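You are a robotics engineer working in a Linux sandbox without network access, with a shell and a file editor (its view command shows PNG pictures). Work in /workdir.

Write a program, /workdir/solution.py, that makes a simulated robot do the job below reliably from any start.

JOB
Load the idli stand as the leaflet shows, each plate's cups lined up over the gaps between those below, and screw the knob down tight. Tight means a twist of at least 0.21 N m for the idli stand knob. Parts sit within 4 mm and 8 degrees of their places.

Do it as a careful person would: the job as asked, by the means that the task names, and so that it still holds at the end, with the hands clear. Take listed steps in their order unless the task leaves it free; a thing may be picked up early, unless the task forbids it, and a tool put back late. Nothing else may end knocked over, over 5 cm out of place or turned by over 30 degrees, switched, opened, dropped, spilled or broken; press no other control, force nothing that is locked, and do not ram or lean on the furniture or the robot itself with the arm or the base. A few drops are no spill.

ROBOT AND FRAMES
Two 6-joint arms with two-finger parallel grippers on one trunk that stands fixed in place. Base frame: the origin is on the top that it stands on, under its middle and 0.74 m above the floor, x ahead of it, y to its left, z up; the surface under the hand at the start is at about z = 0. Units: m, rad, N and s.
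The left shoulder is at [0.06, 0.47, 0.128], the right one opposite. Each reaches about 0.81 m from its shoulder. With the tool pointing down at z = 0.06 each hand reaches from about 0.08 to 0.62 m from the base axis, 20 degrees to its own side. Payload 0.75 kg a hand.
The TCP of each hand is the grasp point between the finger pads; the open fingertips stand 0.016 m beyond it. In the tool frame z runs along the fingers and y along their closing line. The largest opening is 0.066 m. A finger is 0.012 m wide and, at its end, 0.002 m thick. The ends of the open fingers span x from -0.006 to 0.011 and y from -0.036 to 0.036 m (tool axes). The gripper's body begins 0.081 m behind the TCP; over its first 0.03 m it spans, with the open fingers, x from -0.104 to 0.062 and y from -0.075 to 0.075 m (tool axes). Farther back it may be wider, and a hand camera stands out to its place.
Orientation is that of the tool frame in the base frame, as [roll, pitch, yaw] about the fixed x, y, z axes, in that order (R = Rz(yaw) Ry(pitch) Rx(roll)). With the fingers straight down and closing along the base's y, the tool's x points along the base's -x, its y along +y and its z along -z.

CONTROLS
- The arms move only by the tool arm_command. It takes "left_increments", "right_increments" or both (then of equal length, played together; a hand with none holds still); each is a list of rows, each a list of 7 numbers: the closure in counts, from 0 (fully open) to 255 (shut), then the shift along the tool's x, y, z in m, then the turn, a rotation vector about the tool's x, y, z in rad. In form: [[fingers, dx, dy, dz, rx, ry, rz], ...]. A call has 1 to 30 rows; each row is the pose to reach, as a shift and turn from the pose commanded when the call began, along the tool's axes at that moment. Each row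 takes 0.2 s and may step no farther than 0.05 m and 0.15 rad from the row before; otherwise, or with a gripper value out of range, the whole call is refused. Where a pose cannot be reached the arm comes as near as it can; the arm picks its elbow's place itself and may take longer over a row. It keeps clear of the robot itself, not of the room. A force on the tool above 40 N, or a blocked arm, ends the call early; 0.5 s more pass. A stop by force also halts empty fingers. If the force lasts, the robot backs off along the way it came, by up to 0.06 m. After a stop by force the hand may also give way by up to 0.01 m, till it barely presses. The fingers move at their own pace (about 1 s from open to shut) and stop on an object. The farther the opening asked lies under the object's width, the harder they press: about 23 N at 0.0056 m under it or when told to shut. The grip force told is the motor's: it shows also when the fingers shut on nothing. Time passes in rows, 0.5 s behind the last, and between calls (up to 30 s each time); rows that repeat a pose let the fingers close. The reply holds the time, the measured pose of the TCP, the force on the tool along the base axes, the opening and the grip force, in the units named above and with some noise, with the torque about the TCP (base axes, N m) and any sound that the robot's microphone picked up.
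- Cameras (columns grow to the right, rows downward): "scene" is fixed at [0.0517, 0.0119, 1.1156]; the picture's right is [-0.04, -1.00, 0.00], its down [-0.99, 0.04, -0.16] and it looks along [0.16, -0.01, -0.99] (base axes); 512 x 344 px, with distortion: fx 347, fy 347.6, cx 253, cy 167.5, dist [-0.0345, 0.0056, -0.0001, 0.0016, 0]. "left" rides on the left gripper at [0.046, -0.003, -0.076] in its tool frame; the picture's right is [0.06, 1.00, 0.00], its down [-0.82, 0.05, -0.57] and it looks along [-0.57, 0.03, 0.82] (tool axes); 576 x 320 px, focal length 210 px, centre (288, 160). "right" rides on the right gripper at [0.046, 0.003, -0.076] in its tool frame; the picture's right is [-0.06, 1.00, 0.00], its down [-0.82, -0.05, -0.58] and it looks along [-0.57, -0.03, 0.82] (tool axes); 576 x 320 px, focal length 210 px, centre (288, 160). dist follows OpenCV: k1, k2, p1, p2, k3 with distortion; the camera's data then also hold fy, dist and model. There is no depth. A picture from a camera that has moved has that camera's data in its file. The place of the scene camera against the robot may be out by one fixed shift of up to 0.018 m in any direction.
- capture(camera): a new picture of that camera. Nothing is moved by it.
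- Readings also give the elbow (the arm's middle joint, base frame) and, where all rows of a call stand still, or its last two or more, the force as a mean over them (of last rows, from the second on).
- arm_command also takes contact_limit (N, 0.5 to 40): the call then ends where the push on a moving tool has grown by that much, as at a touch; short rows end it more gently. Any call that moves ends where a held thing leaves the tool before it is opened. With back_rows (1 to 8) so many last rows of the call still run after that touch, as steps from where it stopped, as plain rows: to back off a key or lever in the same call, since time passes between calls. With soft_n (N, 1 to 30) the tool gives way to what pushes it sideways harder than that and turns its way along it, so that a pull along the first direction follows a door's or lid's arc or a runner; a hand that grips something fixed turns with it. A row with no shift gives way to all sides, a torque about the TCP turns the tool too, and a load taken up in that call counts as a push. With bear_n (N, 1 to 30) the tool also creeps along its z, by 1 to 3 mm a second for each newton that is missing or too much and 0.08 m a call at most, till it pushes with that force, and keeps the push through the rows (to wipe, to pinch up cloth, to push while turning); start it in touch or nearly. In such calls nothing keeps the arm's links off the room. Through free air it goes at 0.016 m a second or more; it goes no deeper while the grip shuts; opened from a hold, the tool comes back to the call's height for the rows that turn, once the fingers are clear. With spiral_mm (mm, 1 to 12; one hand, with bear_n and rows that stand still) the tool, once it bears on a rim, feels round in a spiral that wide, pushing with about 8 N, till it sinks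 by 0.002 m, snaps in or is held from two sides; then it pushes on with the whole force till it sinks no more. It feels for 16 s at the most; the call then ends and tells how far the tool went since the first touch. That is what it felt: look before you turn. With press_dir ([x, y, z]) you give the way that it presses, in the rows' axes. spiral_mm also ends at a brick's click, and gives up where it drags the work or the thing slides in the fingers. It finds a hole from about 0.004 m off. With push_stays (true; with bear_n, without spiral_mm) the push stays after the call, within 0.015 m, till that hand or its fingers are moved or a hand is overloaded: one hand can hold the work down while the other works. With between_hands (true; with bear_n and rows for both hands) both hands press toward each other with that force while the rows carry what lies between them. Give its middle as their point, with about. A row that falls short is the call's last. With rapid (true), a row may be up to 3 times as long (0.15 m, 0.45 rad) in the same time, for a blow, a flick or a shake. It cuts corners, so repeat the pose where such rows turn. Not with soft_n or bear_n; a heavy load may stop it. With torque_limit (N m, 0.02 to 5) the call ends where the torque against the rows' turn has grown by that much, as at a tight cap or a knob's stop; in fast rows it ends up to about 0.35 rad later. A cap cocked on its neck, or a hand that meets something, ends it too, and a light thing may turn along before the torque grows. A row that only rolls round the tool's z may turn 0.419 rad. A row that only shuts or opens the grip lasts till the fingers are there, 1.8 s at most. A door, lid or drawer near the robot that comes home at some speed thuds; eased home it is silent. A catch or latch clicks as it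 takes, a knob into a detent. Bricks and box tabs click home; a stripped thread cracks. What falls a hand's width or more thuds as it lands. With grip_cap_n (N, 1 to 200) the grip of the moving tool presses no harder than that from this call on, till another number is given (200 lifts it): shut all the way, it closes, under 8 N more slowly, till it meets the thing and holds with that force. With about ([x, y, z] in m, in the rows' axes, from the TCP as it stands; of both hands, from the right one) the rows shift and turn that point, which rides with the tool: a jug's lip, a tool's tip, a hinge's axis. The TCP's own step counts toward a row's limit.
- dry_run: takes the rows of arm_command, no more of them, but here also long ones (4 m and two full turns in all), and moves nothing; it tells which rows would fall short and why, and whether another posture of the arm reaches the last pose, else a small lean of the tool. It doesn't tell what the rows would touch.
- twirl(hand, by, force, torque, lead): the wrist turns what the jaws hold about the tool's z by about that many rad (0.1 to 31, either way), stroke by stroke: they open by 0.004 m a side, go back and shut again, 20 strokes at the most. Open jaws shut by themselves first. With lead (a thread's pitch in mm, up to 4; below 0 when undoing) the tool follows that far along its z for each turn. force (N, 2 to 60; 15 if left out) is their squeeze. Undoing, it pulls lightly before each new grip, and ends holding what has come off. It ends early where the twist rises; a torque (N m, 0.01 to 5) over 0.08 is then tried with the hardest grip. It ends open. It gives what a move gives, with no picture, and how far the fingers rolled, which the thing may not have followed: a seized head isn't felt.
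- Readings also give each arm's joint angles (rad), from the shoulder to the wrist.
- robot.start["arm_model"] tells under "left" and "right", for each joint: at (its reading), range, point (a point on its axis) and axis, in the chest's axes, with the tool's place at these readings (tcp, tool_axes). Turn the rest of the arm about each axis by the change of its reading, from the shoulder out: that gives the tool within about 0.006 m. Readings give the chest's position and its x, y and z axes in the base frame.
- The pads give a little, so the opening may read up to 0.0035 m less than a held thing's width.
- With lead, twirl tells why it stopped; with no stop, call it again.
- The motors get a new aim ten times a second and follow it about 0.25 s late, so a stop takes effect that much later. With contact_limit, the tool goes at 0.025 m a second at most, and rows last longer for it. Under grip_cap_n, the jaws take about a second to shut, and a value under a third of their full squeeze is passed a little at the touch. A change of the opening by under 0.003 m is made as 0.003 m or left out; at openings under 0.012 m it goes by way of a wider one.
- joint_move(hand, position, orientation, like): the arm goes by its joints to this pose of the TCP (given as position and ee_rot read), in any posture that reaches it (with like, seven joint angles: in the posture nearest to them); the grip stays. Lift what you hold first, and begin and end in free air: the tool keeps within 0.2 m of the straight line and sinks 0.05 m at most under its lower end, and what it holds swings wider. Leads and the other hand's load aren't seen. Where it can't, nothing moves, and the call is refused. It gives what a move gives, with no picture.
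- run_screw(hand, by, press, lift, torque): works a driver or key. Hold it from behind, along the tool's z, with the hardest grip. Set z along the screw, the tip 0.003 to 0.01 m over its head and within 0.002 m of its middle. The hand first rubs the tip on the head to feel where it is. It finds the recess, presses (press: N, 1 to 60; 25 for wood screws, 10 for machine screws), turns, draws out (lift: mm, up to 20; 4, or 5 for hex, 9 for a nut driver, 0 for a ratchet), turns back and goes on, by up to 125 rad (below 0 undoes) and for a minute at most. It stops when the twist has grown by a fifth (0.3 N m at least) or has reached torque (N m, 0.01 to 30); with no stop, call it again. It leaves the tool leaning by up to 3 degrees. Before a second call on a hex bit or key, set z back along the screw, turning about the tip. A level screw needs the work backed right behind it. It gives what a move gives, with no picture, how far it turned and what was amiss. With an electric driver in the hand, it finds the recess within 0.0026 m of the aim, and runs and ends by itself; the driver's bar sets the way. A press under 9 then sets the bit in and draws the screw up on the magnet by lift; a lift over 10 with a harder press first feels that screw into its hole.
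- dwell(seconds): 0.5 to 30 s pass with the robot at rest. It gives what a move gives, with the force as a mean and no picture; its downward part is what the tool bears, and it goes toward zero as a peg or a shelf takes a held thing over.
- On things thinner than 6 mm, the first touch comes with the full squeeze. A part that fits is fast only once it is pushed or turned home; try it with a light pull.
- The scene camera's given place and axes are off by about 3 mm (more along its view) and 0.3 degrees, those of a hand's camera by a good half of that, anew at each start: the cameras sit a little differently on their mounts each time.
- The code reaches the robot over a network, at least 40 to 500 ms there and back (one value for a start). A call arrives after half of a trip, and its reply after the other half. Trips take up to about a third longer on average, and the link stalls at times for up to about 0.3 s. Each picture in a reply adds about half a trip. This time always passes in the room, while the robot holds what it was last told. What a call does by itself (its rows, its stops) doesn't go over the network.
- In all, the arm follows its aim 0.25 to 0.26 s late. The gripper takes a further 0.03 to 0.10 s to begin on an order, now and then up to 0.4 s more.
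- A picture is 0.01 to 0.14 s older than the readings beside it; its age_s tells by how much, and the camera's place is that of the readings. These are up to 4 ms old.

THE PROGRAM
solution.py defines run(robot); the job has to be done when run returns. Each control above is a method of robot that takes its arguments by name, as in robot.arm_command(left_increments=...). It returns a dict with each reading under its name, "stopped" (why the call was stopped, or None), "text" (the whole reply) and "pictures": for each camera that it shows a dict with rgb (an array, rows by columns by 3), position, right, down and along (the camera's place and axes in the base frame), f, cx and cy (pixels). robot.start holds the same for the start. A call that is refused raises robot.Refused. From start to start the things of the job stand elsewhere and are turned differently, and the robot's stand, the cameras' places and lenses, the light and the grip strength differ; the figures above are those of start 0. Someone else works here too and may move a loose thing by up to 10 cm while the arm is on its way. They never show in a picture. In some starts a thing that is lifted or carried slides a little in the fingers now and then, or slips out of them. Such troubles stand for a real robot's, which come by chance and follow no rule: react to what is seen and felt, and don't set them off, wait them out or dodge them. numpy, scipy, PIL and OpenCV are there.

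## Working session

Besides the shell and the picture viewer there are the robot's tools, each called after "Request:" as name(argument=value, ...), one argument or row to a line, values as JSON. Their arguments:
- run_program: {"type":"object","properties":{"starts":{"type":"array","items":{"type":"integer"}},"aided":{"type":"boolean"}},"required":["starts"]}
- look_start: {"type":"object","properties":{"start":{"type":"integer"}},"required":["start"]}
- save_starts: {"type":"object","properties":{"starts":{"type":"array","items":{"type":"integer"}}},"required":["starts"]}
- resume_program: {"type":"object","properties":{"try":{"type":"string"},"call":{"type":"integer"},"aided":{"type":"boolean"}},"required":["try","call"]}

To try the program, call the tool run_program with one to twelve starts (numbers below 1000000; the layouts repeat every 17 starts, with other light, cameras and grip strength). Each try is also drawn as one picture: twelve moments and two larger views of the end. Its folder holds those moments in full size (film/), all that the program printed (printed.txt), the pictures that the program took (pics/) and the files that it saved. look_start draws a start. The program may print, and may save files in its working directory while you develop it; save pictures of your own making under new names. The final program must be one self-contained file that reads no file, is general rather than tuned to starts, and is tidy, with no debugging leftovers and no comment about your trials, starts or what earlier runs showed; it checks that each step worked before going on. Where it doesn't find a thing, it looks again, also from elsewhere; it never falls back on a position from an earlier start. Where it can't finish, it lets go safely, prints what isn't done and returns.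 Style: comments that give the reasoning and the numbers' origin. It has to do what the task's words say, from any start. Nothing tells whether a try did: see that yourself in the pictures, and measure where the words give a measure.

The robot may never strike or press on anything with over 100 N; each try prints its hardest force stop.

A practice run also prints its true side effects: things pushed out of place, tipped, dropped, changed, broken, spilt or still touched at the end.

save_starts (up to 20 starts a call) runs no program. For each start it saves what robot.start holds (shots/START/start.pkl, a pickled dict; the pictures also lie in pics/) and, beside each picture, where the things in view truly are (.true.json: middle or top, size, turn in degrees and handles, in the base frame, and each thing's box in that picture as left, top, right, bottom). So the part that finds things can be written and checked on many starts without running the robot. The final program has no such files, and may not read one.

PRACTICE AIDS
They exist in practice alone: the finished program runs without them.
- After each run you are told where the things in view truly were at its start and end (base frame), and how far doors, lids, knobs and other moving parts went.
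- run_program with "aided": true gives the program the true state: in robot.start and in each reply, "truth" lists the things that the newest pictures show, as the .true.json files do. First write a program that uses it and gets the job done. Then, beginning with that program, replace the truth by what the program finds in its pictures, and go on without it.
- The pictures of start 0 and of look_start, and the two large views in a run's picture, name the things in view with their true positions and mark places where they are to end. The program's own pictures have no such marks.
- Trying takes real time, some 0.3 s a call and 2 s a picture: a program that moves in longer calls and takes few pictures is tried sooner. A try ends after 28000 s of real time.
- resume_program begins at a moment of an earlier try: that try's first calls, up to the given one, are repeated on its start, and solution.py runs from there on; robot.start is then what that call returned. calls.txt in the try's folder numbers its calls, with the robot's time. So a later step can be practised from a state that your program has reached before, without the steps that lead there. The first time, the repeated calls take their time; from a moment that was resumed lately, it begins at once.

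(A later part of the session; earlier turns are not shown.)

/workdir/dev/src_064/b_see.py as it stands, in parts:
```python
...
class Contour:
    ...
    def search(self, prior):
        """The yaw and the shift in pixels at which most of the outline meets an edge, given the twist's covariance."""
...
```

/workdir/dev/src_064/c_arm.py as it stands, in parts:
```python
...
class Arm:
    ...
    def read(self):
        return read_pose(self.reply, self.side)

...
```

```bash
cd /workdir; for r in 064 063 065; do for d in runs/${r}_*; do echo -n "$d: "; grep -m1 -A2 "before press 7.0 above" $d/trace.txt | cut -c1-150 | sed 's/<knob//; s/st \[.*//' | tr '\n' ' '; echo; done; done | cut -c1-330
```

```text
runs/064_start304: [626 1126]  before press 7.0 above 0.4  [0.301, -0.026] z0.156 y1.0 t0> [627 1127]  press 7.0 above -5.8  [0.301, -0.026] z0.156 y0.0 t0> [628 1129]  roll 0.80 None [295.7 -24.1 167.4] [-1.8 -3.  10.9] T 0.07 w 0.0266 q5 0.703 aim 0.706  
runs/064_start305: [566 836]  before press 7.0 above -0.8  [0.307, 0.031] z0.156 y-2.0 t0> [567 837]  press 7.0 above -0.9  [0.307, 0.031] z0.156 y-2.0 t0> [568 838]  roll 0.80 None [311.   34.7 178.3] [-13.1  18.9   6.9] T 0.1 w 0.0292 q5 -0.895 aim 0.904  
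runs/064_start306: [502 812]  before press 7.0 above -0.6  [0.31, 0.038] z0.156 y103.0 t0> [503 813]  press 7.0 above -0.6  [0.31, 0.038] z0.156 y103.0 t0> [504 815]  roll 0.80 None [310.5  38.7 177.5] [ 3.2 -2.7 21.4] T 0.1 w 0.0292 q5 -0.635 aim 0.644  
runs/064_start307: [541 793]  before press 7.0 above 0.4  [0.304, -0.029] z0.156 y-28.0 t0> [542 794]  press 7.0 above 0.3  [0.304, -0.029] z0.156 y-28.0 t0> [543 796]  roll 0.80 None [305.9 -28.2 178.2] [ 6.2  7.4 28.3] T 0.09 w 0.0314 q5 0.667 aim 0.675  
runs/064_start308: [592 1105]  before press 7.0 above 0.6  [0.312, 0.029] z0.156 y-86.0 t0> [593 1106]  press 7.0 above 0.6  [0.312, 0.029] z0.156 y-86.0 t0> [594 1108]  roll 0.80 None [312.3  28.7 178.8] [-7.7 13.2 13.8] T 0.06 w 0.0293 q5 -0.925 aim 0.926  
runs/064_start309: [533 815]  before press 7.0 above -0.6  [0.26, -0.067] z0.156 y50.0 t0> [534 816]  press 7.0 above -0.6  [0.26, -0.067] z0.156 y50.0 t0> [535 818]  roll 0.80 None [260.7 -71.1 177.8] [ 0.8 -3.1 15. ] T 0.08 w 0.0294 q5 0.819 aim 0.824  
runs/064_start310: [579 794]  before press 7.0 above -0.3  [0.338, 0.049] z0.156 y-12.0 t0> [580 795]  press 7.0 above -0.3  [0.338, 0.049] z0.156 y-12.0 t0> [581 797]  roll 0.80 None [346.1  51.4 176.9] [ 7.9 -8.2 25.8] T 0.01 w 0.0311 q5 -0.723 aim 0.726  
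runs/064_start311: [567 894]  before press 7.0 above -0.8  [0.248, 0.033] z0.156 y-74.0 t0> [568 895]  press 7.0 above -0.9  [0.248, 0.033] z0.156 y-74.0 t0> [569 897]  roll 0.80 None [244.9  38.1 177.7] [-3.8 10.4 14.2] T 0.06 w 0.0314 q5 -0.855 aim 0.854  
runs/064_start312: [562 997]  before press 7.0 above -0.4  [0.292, -0.02] z0.156 y122.0 t0> [563 998]  press 7.0 above -0.4  [0.292, -0.02] z0.156 y122.0 t0> [564 1000]  roll 0.80 None [290.2 -20.2 178.4] [ -3.9 -10.9  14.4] T 0.06 w 0.0293 q5 0.904 aim 0.912  
runs/064_start313: [689 1192]  before press 7.0 above -1.7  [0.305, -0.032] z0.156 y128.0 t0> [690 1193]  press 7.0 above -2.0  [0.305, -0.032] z0.156 y128.0 t0> [691 1194]  roll 0.80 None [307.1 -30.5 172.1] [ 2.7  4.4 13.7] T 0.09 w 0.0291 q5 0.866 aim 0.879  
runs/064_start314: [532 910]  before press 7.0 above -0.5  [0.335, -0.05] z0.156 y-73.0 t0> [533 912]  press 7.0 above -0.6  [0.335, -0.05] z0.156 y-73.0 t0> [534 914]  roll 0.80 None [334.5 -48.  175.6] [-10.3 -16.9  10.6] T 0.02 w 0.0292 q5 0.883 aim 0.892  
runs/064_start315: [594 998]  before press 7.0 above -1.7  [0.354, 0.053] z0.156 y-37.0 t0> [595 999]  press 7.0 above -1.8  [0.354, 0.053] z0.156 y-37.0 t0> [596 1001]  roll 0.80 None [354.2  57.5 175.8] [-3.   6.  10.9] T 0.04 w 0.0291 q5 -0.922 aim 0.933  
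runs/063_start292: [596 1072]  before press 7.0 above 0.3  [0.264, -0.002] z0.156 y-79.0 t0> [597 1073]  press 7.0 above 0.2  [0.264, -0.002] z0.156 y-79.0 t0> [598 1075]  roll 0.80 None [266.9  -7.3 178. ] [ 2.2  2.3 22.4] T 0.06 w 0.0314 q5 0.983 aim 0.994  
runs/063_start294: [623 978]  before press 7.0 above 0.4  [0.259, 0.054] z0.156 y1.0 t0> [624 979]  press 7.0 above 0.3  [0.259, 0.054] z0.156 y1.0 t0> [625 981]  roll 0.80 None [256.9  56.6 177.4] [-7.7 14.9 15.8] T 0.05 w 0.0292 q5 -0.876 aim 0.885  
runs/063_start297: [793 1643]  before press 7.0 above -0.5  [0.338, -0.048] z0.156 y-67.0 t0> [794 1644]  press 7.0 above -1.4  [0.338, -0.048] z0.156 y-66.0 t0> [795 1646]  roll 0.80 None [336.3 -45.8 169.5] [ -9.7 -12.6   5.2] T 0.05 w 0.0269 q5 0.88 aim 0.895  
runs/063_start299: [910 1623]  before press 7.0 above 0.0  [0.326, 0.072] z0.156 y38.0 t0> [911 1624]  press 7.0 above -0.4  [0.326, 0.072] z0.156 y39.0 t0> [912 1626]  roll 0.80 None [327.8  73.4 174.1] [-0.3  2.5 15.9] T 0.1 w 0.029 q5 -0.89 aim 0.900  
runs/063_start302: [603 985]  before press 7.0 above 0.1  [0.334, -0.089] z0.156 y-146.0 t0> [604 986]  press 7.0 above -1.7  [0.334, -0.089] z0.156 y-148.0 t0> [605 988]  roll 0.80 None [339.3 -89.3 175. ] [-4.  -4.1 15. ] T 0.04 w 0.029 q5 0.852 aim 0.864  
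runs/063_start303: [558 986]  before press 7.0 above -0.6  [0.341, 0.079] z0.156 y-78.0 t0> [559 987]  press 7.0 above -0.7  [0.341, 0.079] z0.156 y-78.0 t0> [560 989]  roll 0.80 None [337.9  80.5 177. ] [-7.5  7.8 11.2] T 0.04 w 0.0293 q5 -0.733 aim 0.736  
runs/065_start304: [599 1098]  before press 7.0 above -2.9  [0.297, -0.024] z0.156 y173.0 t0> [600 1098]  press 7.0 above -9.8  [0.297, -0.024] z0.156 y172.0 t0> [601 1100]  roll 0.80 None [287.1 -21.8 165.2] [ 4.1  6.3 15.2] T 0.06 w 0.0259 q5 0.836 aim 0.846  
runs/065_start316: 
runs/065_start317: [692 1399]  before press 7.0 above 4.8  [0.314, -0.062] z0.162 y148.0 t1> [693 1400]  press 7.0 above 4.4  [0.315, -0.062] z0.162 y148.0 t1> [694 1402]  roll 0.80 None [315.9 -65.3 183.7] [ 2.3  0.4 21.5] T 0.03 w 0.0315 q5 0.763 aim 0.763  
runs/065_start318: 
runs/065_start319: [645 1005]  before press 7.0 above -5.0  [0.288, -0.029] z0.144 y81.0 t42> [646 1006]  press 7.0 above -7.0  [0.287, -0.03] z0.142 y83.0 t48> [647 1008]  roll 0.80 None [285.  -22.8 159. ] [ 2.3  7.1 11.6] T 0.05 w 0.0274 q5 1.019 aim 1.030  
runs/065_start320: 
runs/065_start321: [640 1046]  before press 7.0 above -3.2  [0.298, -0.026] z0.157 y30.0 t11> [641 1047]  press 7.0 above -13.7  [0.301, -0.03] z0.156 y30.0 t0> [642 1049]  roll 0.80 None [298.  -28.9 164.6] [ 1.5 -1.3 21.8] T 0.1 w 0.026 q5 0.955 aim 0.964  
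runs/065_start322: 
runs/065_start323: [562 954]  before press 7.0 above 4.4  [0.311, 0.036] z0.158 y-68.0 t9> [563 955]  press 7.0 above 0.3  [0.31, 0.04] z0.155 y-70.0 t11> [564 957]  roll 0.80 None [308.3  40.  165.7] [ 1.7 -3.8 21.9] T 0.09 w 0.0277 q5 -0.89 aim 0.901  
runs/065_start324: [596 873]  before press 7.0 above 6.3  [0.3, -0.035] z0.161 y-29.0 t3> [597 874]  press 7.0 above -3.6  [0.301, -0.032] z0.156 y-43.0 t0> [598 876]  roll 0.80 None [301.6 -33.  174.9] [-5.7 -8.5 13.9] T 0.06 w 0.029 q5 0.66 aim 0.672  
```

```bash
cd /workdir; cat > dev/slide.py <<'E'
import re,sys,glob,numpy as np
for run in sys.argv[1:]:
  for d in sorted(glob.glob(f'runs/{run}_*')):
    try: T=open(d+'/trace.txt').read().split('\n')
    except Exception: continue
    rows=[]
    for l in T:
        m=re.search(r'roll (0\.\d+) None \[\s*(\S+)\s+(\S+)\s+(\S+)\s*\].* w (\S+) .*\| pl (\S+) y(\S+)( t\d+)? \| pl (\S+) y(\S+)( t\d+)? \| co .*kn (\S+) y',l)
        if m: rows.append((float(m[1]),float(m[4])-1000*float(m[12])-22.5,1000*float(m[5]),float(m[7]),float(m[10])))
    if not rows: continue
    R=np.array(rows); rel=(R[:,4]-R[:,3])%90
    first=R[:,0]==0.8
    print(d[5:], 'try slide',R[first,1].round(1),'w',R[first,2].round(1),'| strokes min slide %.1f w %.1f'%(R[~first,1].min(),R[~first,2].min()) if (~first).any() else '', '| rel yaw %d -> %d'%(rel[0],rel[-1]))
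E
python dev/slide.py 057 058 059 060 061 062 063 064 | cut -c1-130
```

```text
058_start250 try slide [-0.3] w [31.5] | strokes min slide -3.9 w 29.1 | rel yaw 45 -> 44
058_start264 try slide [-1.4] w [29.2] | strokes min slide -5.0 w 28.8 | rel yaw 46 -> 45
058_start266 try slide [-0.6] w [31.3] | strokes min slide -1.1 w 29.2 | rel yaw 45 -> 45
058_start267 try slide [0.] w [31.5] | strokes min slide -4.5 w 29.1 | rel yaw 45 -> 44
058_start269 try slide [-0.9] w [29.2] | strokes min slide -1.5 w 29.2 | rel yaw 45 -> 45
059_start250 try slide [-1.3] w [31.5] | strokes min slide -2.7 w 29.1 | rel yaw 45 -> 45
059_start267 try slide [-0.7] w [29.1] | strokes min slide -2.8 w 29.1 | rel yaw 45 -> 44
059_start272 try slide [-2.3] w [28.9] | strokes min slide -3.1 w 28.9 | rel yaw 45 -> 45
059_start273 try slide [-1.9] w [31.] | strokes min slide -2.5 w 29.4 | rel yaw 45 -> 45
059_start274 try slide [-1.9] w [29.3] | strokes min slide -4.9 w 28.9 | rel yaw 45 -> 45
059_start275 try slide [-2.3] w [29.1] | strokes min slide -3.2 w 29.1 | rel yaw 45 -> 45
059_start276 try slide [0.] w [31.5] | strokes min slide -1.1 w 29.3 | rel yaw 45 -> 46
059_start277 try slide [0.6] w [29.4] | strokes min slide -5.2 w 29.0 | rel yaw 45 -> 45
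059_start278 try slide [-0.1] w [29.3] | strokes min slide -1.5 w 29.1 | rel yaw 45 -> 45
059_start279 try slide [-5.5] w [29.2] | strokes min slide -5.6 w 29.2 | rel yaw 45 -> 44
059_start280 try slide [-1.4] w [30.6] | strokes min slide -4.5 w 29.0 | rel yaw 45 -> 45
059_start284 try slide [-1.7] w [31.5] | strokes min slide -4.7 w 29.0 | rel yaw 45 -> 45
060_start275 try slide [-2.7] w [29.1] | strokes min slide -4.9 w 29.0 | rel yaw 46 -> 45
060_start278 try slide [0.4] w [29.3] | strokes min slide -3.0 w 29.1 | rel yaw 45 -> 44
060_start281 try slide [-0.1] w [29.2] | strokes min slide -6.4 w 28.9 | rel yaw 46 -> 46
060_start283 try slide [-10.] w [26.7] | strokes min slide -10.1 w 26.4 | rel yaw 45 -> 44
060_start285 try slide [0.1] w [30.2] | strokes min slide -4.6 w 29.2 | rel yaw 45 -> 45
060_start286 try slide [-1.8] w [29.] | strokes min slide -3.2 w 29.0 | rel yaw 45 -> 44
060_start287 try slide [-0.4] w [30.9] | strokes min slide -2.7 w 29.1 | rel yaw 45 -> 45
060_start288 try slide [-1.] w [29.9] | strokes min slide -2.7 w 29.2 | rel yaw 45 -> 44
060_start289 try slide [-0.9] w [29.1] | strokes min slide -2.3 w 29.1 | rel yaw 45 -> 44
060_start290 try slide [0.1] w [29.4] | strokes min slide -2.6 w 29.1 | rel yaw 45 -> 45
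060_start291 try slide [0.5] w [29.4] | strokes min slide -1.8 w 29.0 | rel yaw 45 -> 44
062_start292 try slide [-0.7] w [30.] | strokes min slide -2.0 w 29.1 | rel yaw 45 -> 44
062_start293 try slide [-0.1] w [31.5] | strokes min slide -2.0 w 29.1 | rel yaw 46 -> 45
062_start294 try slide [-1.] w [29.2] | strokes min slide -1.7 w 29.2 | rel yaw 45 -> 44
062_start295 try slide [-2.9] w [29.1] | strokes min slide -4.3 w 29.1 | rel yaw 45 -> 44
062_start296 try slide [-0.9] w [29.3] | strokes min slide -1.6 w 29.3 | rel yaw 45 -> 45
062_start298 try slide [-1.3] w [29.] | strokes min slide -1.7 w 29.0 | rel yaw 46 -> 45
062_start300 try slide [-0.6] w [31.5] | strokes min slide -4.0 w 29.3 | rel yaw 45 -> 45
062_start301 try slide [-0.1] w [31.3] | strokes min slide -1.8 w 29.2 | rel yaw 44 -> 44
062_start303 try slide [-2.1] w [29.3] | strokes min slide -2.7 w 29.3 | rel yaw 45 -> 45
063_start292 try slide [-0.5] w [31.4] | strokes min slide -2.6 w 30.8 | rel yaw 45 -> 44
063_start294 try slide [-1.1] w [29.2] | strokes min slide -2.1 w 29.2 | rel yaw 44 -> 44
063_start297 try slide [-9.] w [26.9] | strokes min slide -10.0 w 26.6 | rel yaw 46 -> 46
063_start299 try slide [-4.4] w [29.] | strokes min slide -5.1 w 29.0 | rel yaw 45 -> 45
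063_start302 try slide [-3.5] w [29.] | strokes min slide -4.2 w 29.0 | rel yaw 46 -> 46
063_start303 try slide [-1.5] w [29.3] | strokes min slide -2.8 w 29.3 | rel yaw 45 -> 44
064_start304 try slide [-11.1] w [26.6]  | rel yaw 46 -> 46
064_start305 try slide [-0.2] w [29.2] | strokes min slide -2.5 w 29.1 | rel yaw 45 -> 45
064_start306 try slide [-1.] w [29.2] | strokes min slide -2.3 w 29.2 | rel yaw 45 -> 44
064_start307 try slide [-0.3] w [31.4] | strokes min slide -2.0 w 30.2 | rel yaw 45 -> 45
064_start308 try slide [0.3] w [29.3] | strokes min slide -1.0 w 29.0 | rel yaw 45 -> 45
064_start309 try slide [-0.7] w [29.4] | strokes min slide -3.7 w 29.0 | rel yaw 45 -> 45
064_start310 try slide [-1.6] w [31.1] | strokes min slide -3.0 w 30.8 | rel yaw 45 -> 46
064_start311 try slide [-0.8] w [31.4] | strokes min slide -1.8 w 31.0 | rel yaw 44 -> 44
064_start312 try slide [-0.1] w [29.3] | strokes min slide -2.6 w 29.0 | rel yaw 45 -> 44
064_start313 try slide [-6.4] w [29.1] | strokes min slide -7.0 w 29.1 | rel yaw 45 -> 45
064_start314 try slide [-2.9] w [29.2] | strokes min slide -3.4 w 29.2 | rel yaw 45 -> 45
064_start315 try slide [-2.7] w [29.1] | strokes min slide -3.4 w 29.1 | rel yaw 45 -> 45
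```

```bash
cd /workdir; for d in 063_start297 060_start283; do echo $d; grep -E "roll 0\.|STROKE|press 7" runs/$d/trace.txt | sed -E 's/q5 .*aim [-0-9.]+ //; s/\| pl 0.01[0-9] y[-0-9]+( t[0-9]+)? \| pl 0.04[0-9] y[-0-9]+( t[0-9]+)? //' | cut -c1-190 | awk 'NR<16 || (NR>70 && NR<135 && NR%2==0)'; done; grep -n "GRIP_WIDTH" src/a_geom.py src/e_plan.py | head; grep -n "def grasp" -A22 src/*.py
```

```text
063_start297
[793 1643]  before press 7.0 above -0.5 <knob [0.338, -0.048] z0.156 y-67.0 t0>
[794 1644]  press 7.0 above -1.4 <knob [0.338, -0.048] z0.156 y-66.0 t0>
[795 1646]  roll 0.80 None [336.3 -45.8 169.5] [ -9.7 -12.6   5.2] T 0.05 w 0.0269 st [0.338, -0.048] y-91 | pl 0.081 y1 | pl 0.113 y-133 | co 0.14 y164 | kn 0.156 y-106
[797 1649]  press 7.0  
[798 1650]  roll 0.40 None [336.3 -45.2 169.1] [ 4.5  8.2 16.2] T 0.07 w 0.0269 st [0.338, -0.048] y-91 | pl 0.081 y1 | pl 0.113 y-133 | co 0.14 y164 | kn 0.156 y-129
[799 1652]  roll 0.40 None [336.5 -44.7 169. ] [-4.2 -5.3  4.9] T 0.05 w 0.0269 st [0.337, -0.048] y-91 | pl 0.081 y1 | pl 0.113 y-133 | co 0.14 y164 | kn 0.156 y-151
[800 1654]  roll 0.40 None [337.2 -44.3 168.7] [-1.2 -0.7  6.7] T 0.06 w 0.0269 st [0.337, -0.048] y-91 | pl 0.081 y1 | pl 0.113 y-133 | co 0.14 y164 | kn 0.156 y-174
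[801 1656]  roll 0.31 None [337.7 -44.2 168.5] [-0.4  1.7 10.1] T 0.09 w 0.0266 st [0.337, -0.049] y-91 | pl 0.081 y1 | pl 0.113 y-133 | co 0.14 y164 | kn 0.156 y168
[804 1659] STROKE twist 0.039 knob [337.92 -45.86 156.16] yaw -42.7
[814 1677]  press 7.0  
[815 1679]  roll 0.40 None [338.3 -45.9 179.6] [4.7 3.9 5.1] T 0.1 w 0.0293 st [0.337, -0.048] y-91 | pl 0.081 y1 | pl 0.113 y-133 | co 0.14 y164 | kn 0.156 y145
[816 1681]  roll 0.40 None [338.3 -46.  179.6] [5.  5.5 6. ] T 0.03 w 0.0293 st [0.337, -0.048] y-91 | pl 0.081 y1 | pl 0.113 y-133 | co 0.14 y164 | kn 0.156 y122
[817 1683]  roll 0.40 None [338.2 -46.1 179.5] [-0.5 -0.8  0. ] T 0.06 w 0.0293 st [0.337, -0.048] y-91 | pl 0.081 y1 | pl 0.113 y-133 | co 0.14 y164 | kn 0.155 y99
[818 1685]  roll 0.40 None [338.  -46.2 179.4] [4.2 6.9 5.1] T 0.08 w 0.0293 st [0.337, -0.048] y-91 | pl 0.081 y1 | pl 0.113 y-133 | co 0.14 y164 | kn 0.155 y77
[819 1686]  roll 0.40 None [337.9 -46.2 179.2] [2.7 4.  3. ] T 0.06 w 0.0293 st [0.337, -0.048] y-91 | pl 0.081 y1 | pl 0.113 y-133 | co 0.14 y164 | kn 0.155 y54
[919 1858]  roll 0.40 None [336.8 -47.6 175.2] [-4.8 -6.5  0.1] T 0.05 w 0.0293 st [0.336, -0.049] y-91 | pl 0.081 y1 | pl 0.113 y-133 | co 0.14 y164 | kn 0.152 y54
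[921 1862]  roll 0.40 None [336.3 -47.5 175. ] [1.1 3.7 0.1] T 0.09 w 0.0293 st [0.336, -0.049] y-91 | pl 0.081 y1 | pl 0.113 y-133 | co 0.14 y164 | kn 0.151 y8
[923 1865]  roll 0.40 None [336.1 -47.4 174.9] [-11.2 -16.9  -4.7] T 0.1 w 0.0293 st [0.336, -0.05] y-91 | pl 0.081 y1 | pl 0.113 y-133 | co 0.14 y164 | kn 0.151 y-37
[926 1870]  roll 0.40 None [336.3 -47.2 174.7] [-0.9  0.1 -0.3] T 0.07 w 0.0293 st [0.336, -0.05] y-91 | pl 0.081 y1 | pl 0.113 y-133 | co 0.14 y164 | kn 0.151 y-66
[928 1873]  roll 0.21 None [336.6 -46.8 174.5] [ 0.2  1.3 -0.2] T 0.06 w 0.0293 st [0.336, -0.05] y-91 | pl 0.081 y1 | pl 0.113 y-133 | co 0.14 y164 | kn 0.151 y-101
[940 1893]  press 7.0  
[942 1897]  roll 0.40 None [337.2 -47.6 173. ] [1.3 2.7 0.1] T 0.04 w 0.0293 st [0.336, -0.05] y-91 | pl 0.081 y1 | pl 0.113 y-133 | co 0.14 y164 | kn 0.151 y-147
[944 1900]  roll 0.40 None [336.9 -47.9 172.8] [ 7.7 13.4  9.6] T 0.09 w 0.0293 st [0.336, -0.05] y-91 | pl 0.081 y1 | pl 0.113 y-133 | co 0.14 y164 | kn 0.151 y167
[946 1904]  roll 0.40 None [336.5 -48.1 172.5] [-3.  -2.4  1.1] T 0.02 w 0.0293 st [0.336, -0.05] y-91 | pl 0.081 y1 | pl 0.113 y-133 | co 0.14 y164 | kn 0.151 y121
[948 1908]  roll 0.40 None [336.3 -48.4 172.4] [ -6.3 -10.3  -3.1] T 0.06 w 0.0293 st [0.336, -0.051] y-91 | pl 0.081 y0 | pl 0.113 y-134 | co 0.14 y164 | kn 0.15 y76
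[950 1911]  roll 0.40 None [336.4 -48.1 172.2] [-5. -6.  0.] T 0.04 w 0.0293 st [0.336, -0.051] y-92 | pl 0.081 y0 | pl 0.113 y-134 | co 0.14 y164 | kn 0.15 y30
[952 1915]  roll 0.31 None [336.6 -48.  172.2] [-12.6 -16.5  -6.7] T 0.02 w 0.0293 st [0.336, -0.051] y-92 | pl 0.081 y0 | pl 0.113 y-134 | co 0.14 y164 | kn 0.15 y-11
[963 1933]  press 7.0  
[965 1937]  roll 0.40 None [337.7 -48.6 171.7] [-0.6 -0.7 15.9] T 0.08 w 0.0293 st [0.336, -0.051] y-92 | pl 0.081 y0 | pl 0.113 y-134 | co 0.14 y164 | kn 0.15 y-57
[967 1941]  roll 0.40 None [337.1 -48.8 171.3] [ -9.4 -13.4   7.7] T 0.02 w 0.0293 st [0.336, -0.051] y-92 | pl 0.081 y0 | pl 0.113 y-134 | co 0.14 y164 | kn 0.15 y-103
[969 1944]  roll 0.40 None [336.6 -48.5 171.1] [-10.6 -15.    5.2] T 0.06 w 0.0293 st [0.337, -0.05] y-92 | pl 0.081 y0 | pl 0.113 y-134 | co 0.14 y164 | kn 0.15 y-149
[971 1948]  roll 0.40 None [336.3 -48.1 170.7] [ 4.5  6.5 19.5] T 0.08 w 0.0293 st [0.337, -0.05] y-92 | pl 0.081 y0 | pl 0.113 y-134 | co 0.14 y163 | kn 0.149 y165
[973 1951]  roll 0.40 None [336.9 -47.3 170.3] [-11.6 -17.    3.4] T 0.07 w 0.0293 st [0.337, -0.05] y-92 | pl 0.081 y0 | pl 0.113 y-134 | co 0.14 y163 | kn 0.149 y119
[975 1955]  roll 0.31 None [337.  -47.1 170.2] [ 2.5  5.1 17.9] T 0.02 w 0.0293 st [0.337, -0.05] y-92 | pl 0.081 y0 | pl 0.113 y-134 | co 0.14 y163 | kn 0.149 y79
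[987 1975]  press 7.0  
[989 1978]  roll 0.40 None [337.9 -48.3 172.2] [5.3 6.6 3.3] T 0.06 w 0.0293 st [0.337, -0.05] y-92 | pl 0.081 y0 | pl 0.113 y-134 | co 0.14 y163 | kn 0.149 y33
[991 1982]  roll 0.40 None [337.4 -48.5 172.2] [-1.4 -3.2  1. ] T 0.07 w 0.0293 st [0.337, -0.05] y-92 | pl 0.081 y0 | pl 0.113 y-134 | co 0.14 y163 | kn 0.149 y-13
[993 1985]  roll 0.10 None [337.  -48.6 172.1] [5.3 7.7 5.3] T 0.1 w 0.0293 st [0.337, -0.05] y-92 | pl 0.081 y-1 | pl 0.113 y-135 | co 0.14 y162 | kn 0.149 y-41
[996 1990]  roll 0.10 None [336.4 -48.4 172. ] [2.7 3.3 2. ] T 0.23 w 0.0293 st [0.337, -0.05] y-92 | pl 0.081 y-1 | pl 0.113 y-136 | co 0.14 y161 | kn 0.149 y-69
[1000 1994]  roll 0.10 None [336.3 -48.3 171.8] [ 0.1 -0.3 -0.4] T 0.22 w 0.0293 st [0.337, -0.05] y-92 | pl 0.081 y-1 | pl 0.113 y-136 | co 0.14 y161 | kn 0.149 y-81
[1004 1999]  roll 0.10 None [336.2 -48.2 171.8] [6.4 9.9 8.3] T 0.32 w 0.0293 st [0.337, -0.05] y-92 | pl 0.081 y-2 | pl 0.113 y-136 | co 0.14 y161 | kn 0.149 y-92
060_start283
[604 1160]  before press 7.0 above 0.5 <knob [0.313, -0.068] z0.156 y-70.0 t0>
[605 1162]  press 7.0 above -0.1 <knob [0.313, -0.068] z0.156 y-69.0 t0>
[606 1164]  roll 0.80 None [313.5 -68.6 168.5] [ 5.7  8.1 22.9] T 0.03 w 0.0267 st [0.313, -0.068] y-88 | pl 0.081 y-179 | pl 0.113 y136 | co 0.14 y174 | kn 0.156 y-99
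[608 1166]  press 7.0  
[609 1168]  roll 0.40 None [313.5 -68.7 168.4] [-1.9 -6.4 11.5] T 0.12 w 0.0264 st [0.313, -0.068] y-88 | pl 0.081 y-179 | pl 0.113 y136 | co 0.14 y174 | kn 0.156 y-121
[612 1171] STROKE twist 0.031 knob [312.95 -68.39 157.18] yaw -45.1
[621 1186]  press 7.0  
[622 1187]  roll 0.40 None [312.9 -68.7 179.8] [3.4 5.2 3.2] T 0.09 w 0.0294 st [0.313, -0.068] y-88 | pl 0.081 y-179 | pl 0.113 y136 | co 0.14 y174 | kn 0.156 y-144
[623 1189]  roll 0.40 None [312.8 -68.7 179.7] [5.2 7.  5.1] T 0.08 w 0.0294 st [0.313, -0.068] y-88 | pl 0.081 y-179 | pl 0.113 y136 | co 0.14 y174 | kn 0.156 y-167
[624 1191]  roll 0.40 None [312.8 -68.7 179.6] [0.9 2.1 1.5] T 0.1 w 0.0291 st [0.313, -0.068] y-88 | pl 0.081 y-179 | pl 0.113 y136 | co 0.14 y174 | kn 0.156 y170
[625 1192]  roll 0.40 None [312.7 -68.8 179.5] [2.3 4.1 1.3] T 0.07 w 0.0291 st [0.313, -0.068] y-88 | pl 0.081 y-179 | pl 0.113 y136 | co 0.14 y174 | kn 0.156 y147
[626 1194]  roll 0.40 None [312.6 -68.8 179.3] [2.7 2.1 0.1] T 0.09 w 0.0291 st [0.313, -0.068] y-88 | pl 0.081 y-179 | pl 0.113 y136 | co 0.14 y174 | kn 0.156 y124
[627 1196]  roll 0.40 None [312.7 -69.  179.3] [ 6.8 12.3  8.3] T 0.01 w 0.0291 st [0.313, -0.068] y-88 | pl 0.081 y-179 | pl 0.113 y136 | co 0.14 y174 | kn 0.156 y101
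[628 1198]  roll 0.40 None [312.6 -68.9 179.1] [ 6.6 12.8  6.8] T 0.06 w 0.0291 st [0.313, -0.068] y-88 | pl 0.081 y-179 | pl 0.113 y136 | co 0.14 y174 | kn 0.155 y79
[629 1199]  roll 0.40 None [312.6 -68.8 179.1] [ 0.2  1.5 -0.6] T 0.08 w 0.0291 st [0.313, -0.068] y-88 | pl 0.081 y-179 | pl 0.113 y136 | co 0.14 y174 | kn 0.155 y55
[723 1353]  roll 0.40 None [312.  -68.2 173.1] [ -9.3 -13.3   4.2] T 0.07 w 0.0291 st [0.313, -0.068] y-88 | pl 0.081 y-179 | pl 0.113 y136 | co 0.14 y174 | kn 0.152 y30
[725 1356]  roll 0.30 None [312.5 -67.9 173. ] [-6.6 -7.   5.9] T 0.09 w 0.0291 st [0.313, -0.068] y-88 | pl 0.081 y-179 | pl 0.113 y136 | co 0.14 y174 | kn 0.151 y-10
[735 1372]  press 7.0  
[737 1375]  roll 0.40 None [312.7 -69.  175.5] [4.6 3.9 1.3] T 0.07 w 0.0294 st [0.313, -0.068] y-88 | pl 0.081 y-179 | pl 0.113 y136 | co 0.14 y174 | kn 0.151 y-56
[739 1379]  roll 0.40 None [312.6 -69.1 175.3] [ 1.5  0.2 -0.3] T 0.07 w 0.0294 st [0.313, -0.068] y-88 | pl 0.081 y-179 | pl 0.113 y136 | co 0.14 y174 | kn 0.151 y-102
[741 1382]  roll 0.40 None [312.2 -69.1 175.2] [3.2 3.8 2.1] T 0.05 w 0.0294 st [0.313, -0.068] y-88 | pl 0.081 y-179 | pl 0.113 y136 | co 0.14 y174 | kn 0.151 y-148
[743 1386]  roll 0.40 None [311.9 -69.1 174.9] [3.  4.7 0.9] T 0.02 w 0.0294 st [0.313, -0.068] y-88 | pl 0.081 y-179 | pl 0.113 y136 | co 0.14 y174 | kn 0.151 y166
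[745 1389]  roll 0.40 None [311.7 -68.9 174.7] [ 0.6 -0.9 -0.2] T 0.12 w 0.0294 st [0.313, -0.068] y-88 | pl 0.081 y-179 | pl 0.113 y136 | co 0.14 y174 | kn 0.151 y120
[747 1392]  roll 0.30 None [311.7 -68.8 174.5] [4.  3.7 0.1] T 0.06 w 0.0294 st [0.312, -0.069] y-87 | pl 0.081 y-179 | pl 0.113 y136 | co 0.14 y174 | kn 0.15 y80
[759 1411]  press 7.0  
[761 1414]  roll 0.40 None [311.1 -68.3 175.3] [-1.4 -5.1  0.7] T 0.08 w 0.0294 st [0.312, -0.069] y-87 | pl 0.081 y-179 | pl 0.113 y136 | co 0.14 y174 | kn 0.15 y34
[763 1418]  roll 0.40 None [311.6 -68.1 175.2] [-4.7 -8.3 -1.5] T 0.11 w 0.0294 st [0.312, -0.069] y-87 | pl 0.081 y-178 | pl 0.113 y136 | co 0.14 y174 | kn 0.15 y-12
[765 1421]  roll 0.40 None [312.  -68.7 175.1] [ 7.1 11.2  4.5] T 0.06 w 0.0294 st [0.312, -0.069] y-87 | pl 0.081 y-178 | pl 0.113 y136 | co 0.14 y175 | kn 0.15 y-58
[767 1425]  roll 0.10 None [312.4 -69.  174.8] [ -7.1 -12.9  -4.5] T 0.09 w 0.0294 st [0.312, -0.069] y-87 | pl 0.081 y-178 | pl 0.113 y136 | co 0.14 y175 | kn 0.15 y-86
[770 1429]  roll 0.40 None [312.4 -69.5 174.7] [2.3 3.5 2.1] T 0.1 w 0.0294 st [0.312, -0.069] y-87 | pl 0.081 y-178 | pl 0.113 y136 | co 0.14 y175 | kn 0.15 y-132
[772 1432]  roll 0.40 None [311.9 -69.7 174.5] [-0.5  0.3  0.7] T 0.09 w 0.0294 st [0.312, -0.069] y-87 | pl 0.081 y-178 | pl 0.113 y136 | co 0.14 y174 | kn 0.15 y-178
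[776 1437] STROKE twist 0.080 knob [311.3  -68.69 150.32] yaw -44.2
[784 1451]  roll 0.40 None [312.2 -69.  171.5] [-4.8 -9.4  8.8] T 0.09 w 0.0294 st [0.312, -0.068] y-87 | pl 0.081 y-179 | pl 0.113 y136 | co 0.14 y174 | kn 0.149 y147
[786 1454]  roll 0.40 None [312.  -69.3 171.2] [ 1.3  1.8 17. ] T 0.07 w 0.0291 st [0.312, -0.068] y-87 | pl 0.081 y-179 | pl 0.113 y136 | co 0.14 y174 | kn 0.149 y101
[788 1458]  roll 0.40 None [311.6 -69.3 170.7] [ 1.  -0.1 15.5] T 0.06 w 0.0291 st [0.312, -0.068] y-87 | pl 0.081 y-179 | pl 0.113 y136 | co 0.14 y174 | kn 0.149 y55
[790 1461]  roll 0.40 None [311.3 -69.1 170.3] [ 1.9  4.5 19.5] T 0.0 w 0.0291 st [0.312, -0.068] y-87 | pl 0.081 y-179 | pl 0.113 y136 | co 0.14 y174 | kn 0.149 y9
[792 1464]  roll 0.40 None [311.3 -68.9 169.9] [-2.8 -4.8 11.2] T 0.09 w 0.0291 st [0.312, -0.068] y-88 | pl 0.081 y-179 | pl 0.113 y135 | co 0.14 y173 | kn 0.149 y-36
[794 1468]  roll 0.10 None [311.4 -68.6 169.8] [-1.1 -1.6 13.8] T 0.17 w 0.0291 st [0.312, -0.068] y-88 | pl 0.081 y-180 | pl 0.113 y135 | co 0.14 y173 | kn 0.149 y-65
[798 1472]  roll 0.10 None [311.5 -68.5 169.7] [ -5.9 -11.    5.9] T 0.29 w 0.0291 st [0.312, -0.068] y-88 | pl 0.081 y-180 | pl 0.113 y135 | co 0.14 y172 | kn 0.149 y-76
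[804 1478] STROKE twist 0.269 knob [311.71 -68.67 149.26] yaw -46.2
src/e_plan.py:14:GRIP_WIDTH = {"spacer": 19 * MM, "plate": 20 * MM, "collar": 28 * MM, "knob": 32 * MM, "stand": 8 * MM}
src/e_plan.py:65:        for kind, width in GRIP_WIDTH.items()}
src/e_plan.py:23:def grasp(kind, foot, heading, lean, tilt=0.0):
src/e_plan.py-24-    """The tool pose that holds a part resting on `foot`, with 2.5 mm of air under the fingers."""
src/e_plan.py-25-    axes = attitude(heading - yaw_of(foot), lean)
src/e_plan.py-26-    if tilt:
src/e_plan.py-27-        # The pads take a toppled part by its middle, so as to clear the table however it is turned.
src/e_plan.py-28-        middle = carry(resting(kind, tilt), UP * MIDDLE[kind])
src/e_plan.py-29-        return foot @ frame(UP * max(middle[2], 9.5 * MM) - axes @ [1.5 * MM, 0, 12 * MM], axes)
src/e_plan.py-30-    # The fingertip's lowest corner goes on the part's axis; an upright hand's own axis does, so as to turn it.
src/e_plan.py-31-    tip = np.array([7.5 if lean > 0 else -4.5 if lean < 0 else 0, 0, 16]) * MM
src/e_plan.py-32-    return foot @ frame(UP * (GRIP_FROM.get(kind, 0) + 2.5 * MM) - axes @ tip, axes)
src/e_plan.py-33-
src/e_plan.py-34-
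src/e_plan.py-35-def next_tilt(tilt):
src/e_plan.py-36-    """A hand can lean over by a quarter turn, so a part that is more than that from upright takes two goes."""
src/e_plan.py-37-    return QUARTER * (tilt > QUARTER)
src/e_plan.py-38-
src/e_plan.py-39-
src/e_plan.py-40-def aloft(tool):
src/e_plan.py-41-    # An upright hand has less reach at that height, and has only the knob to carry or to clear.
src/e_plan.py-42-    height = CRUISE - 0.015 * (tool[2, 2] < -0.97)
src/e_plan.py-43-    return shifted(tool, UP * max(height - tool[2, 3], 0))
src/e_plan.py-44-
src/e_plan.py-45-
```

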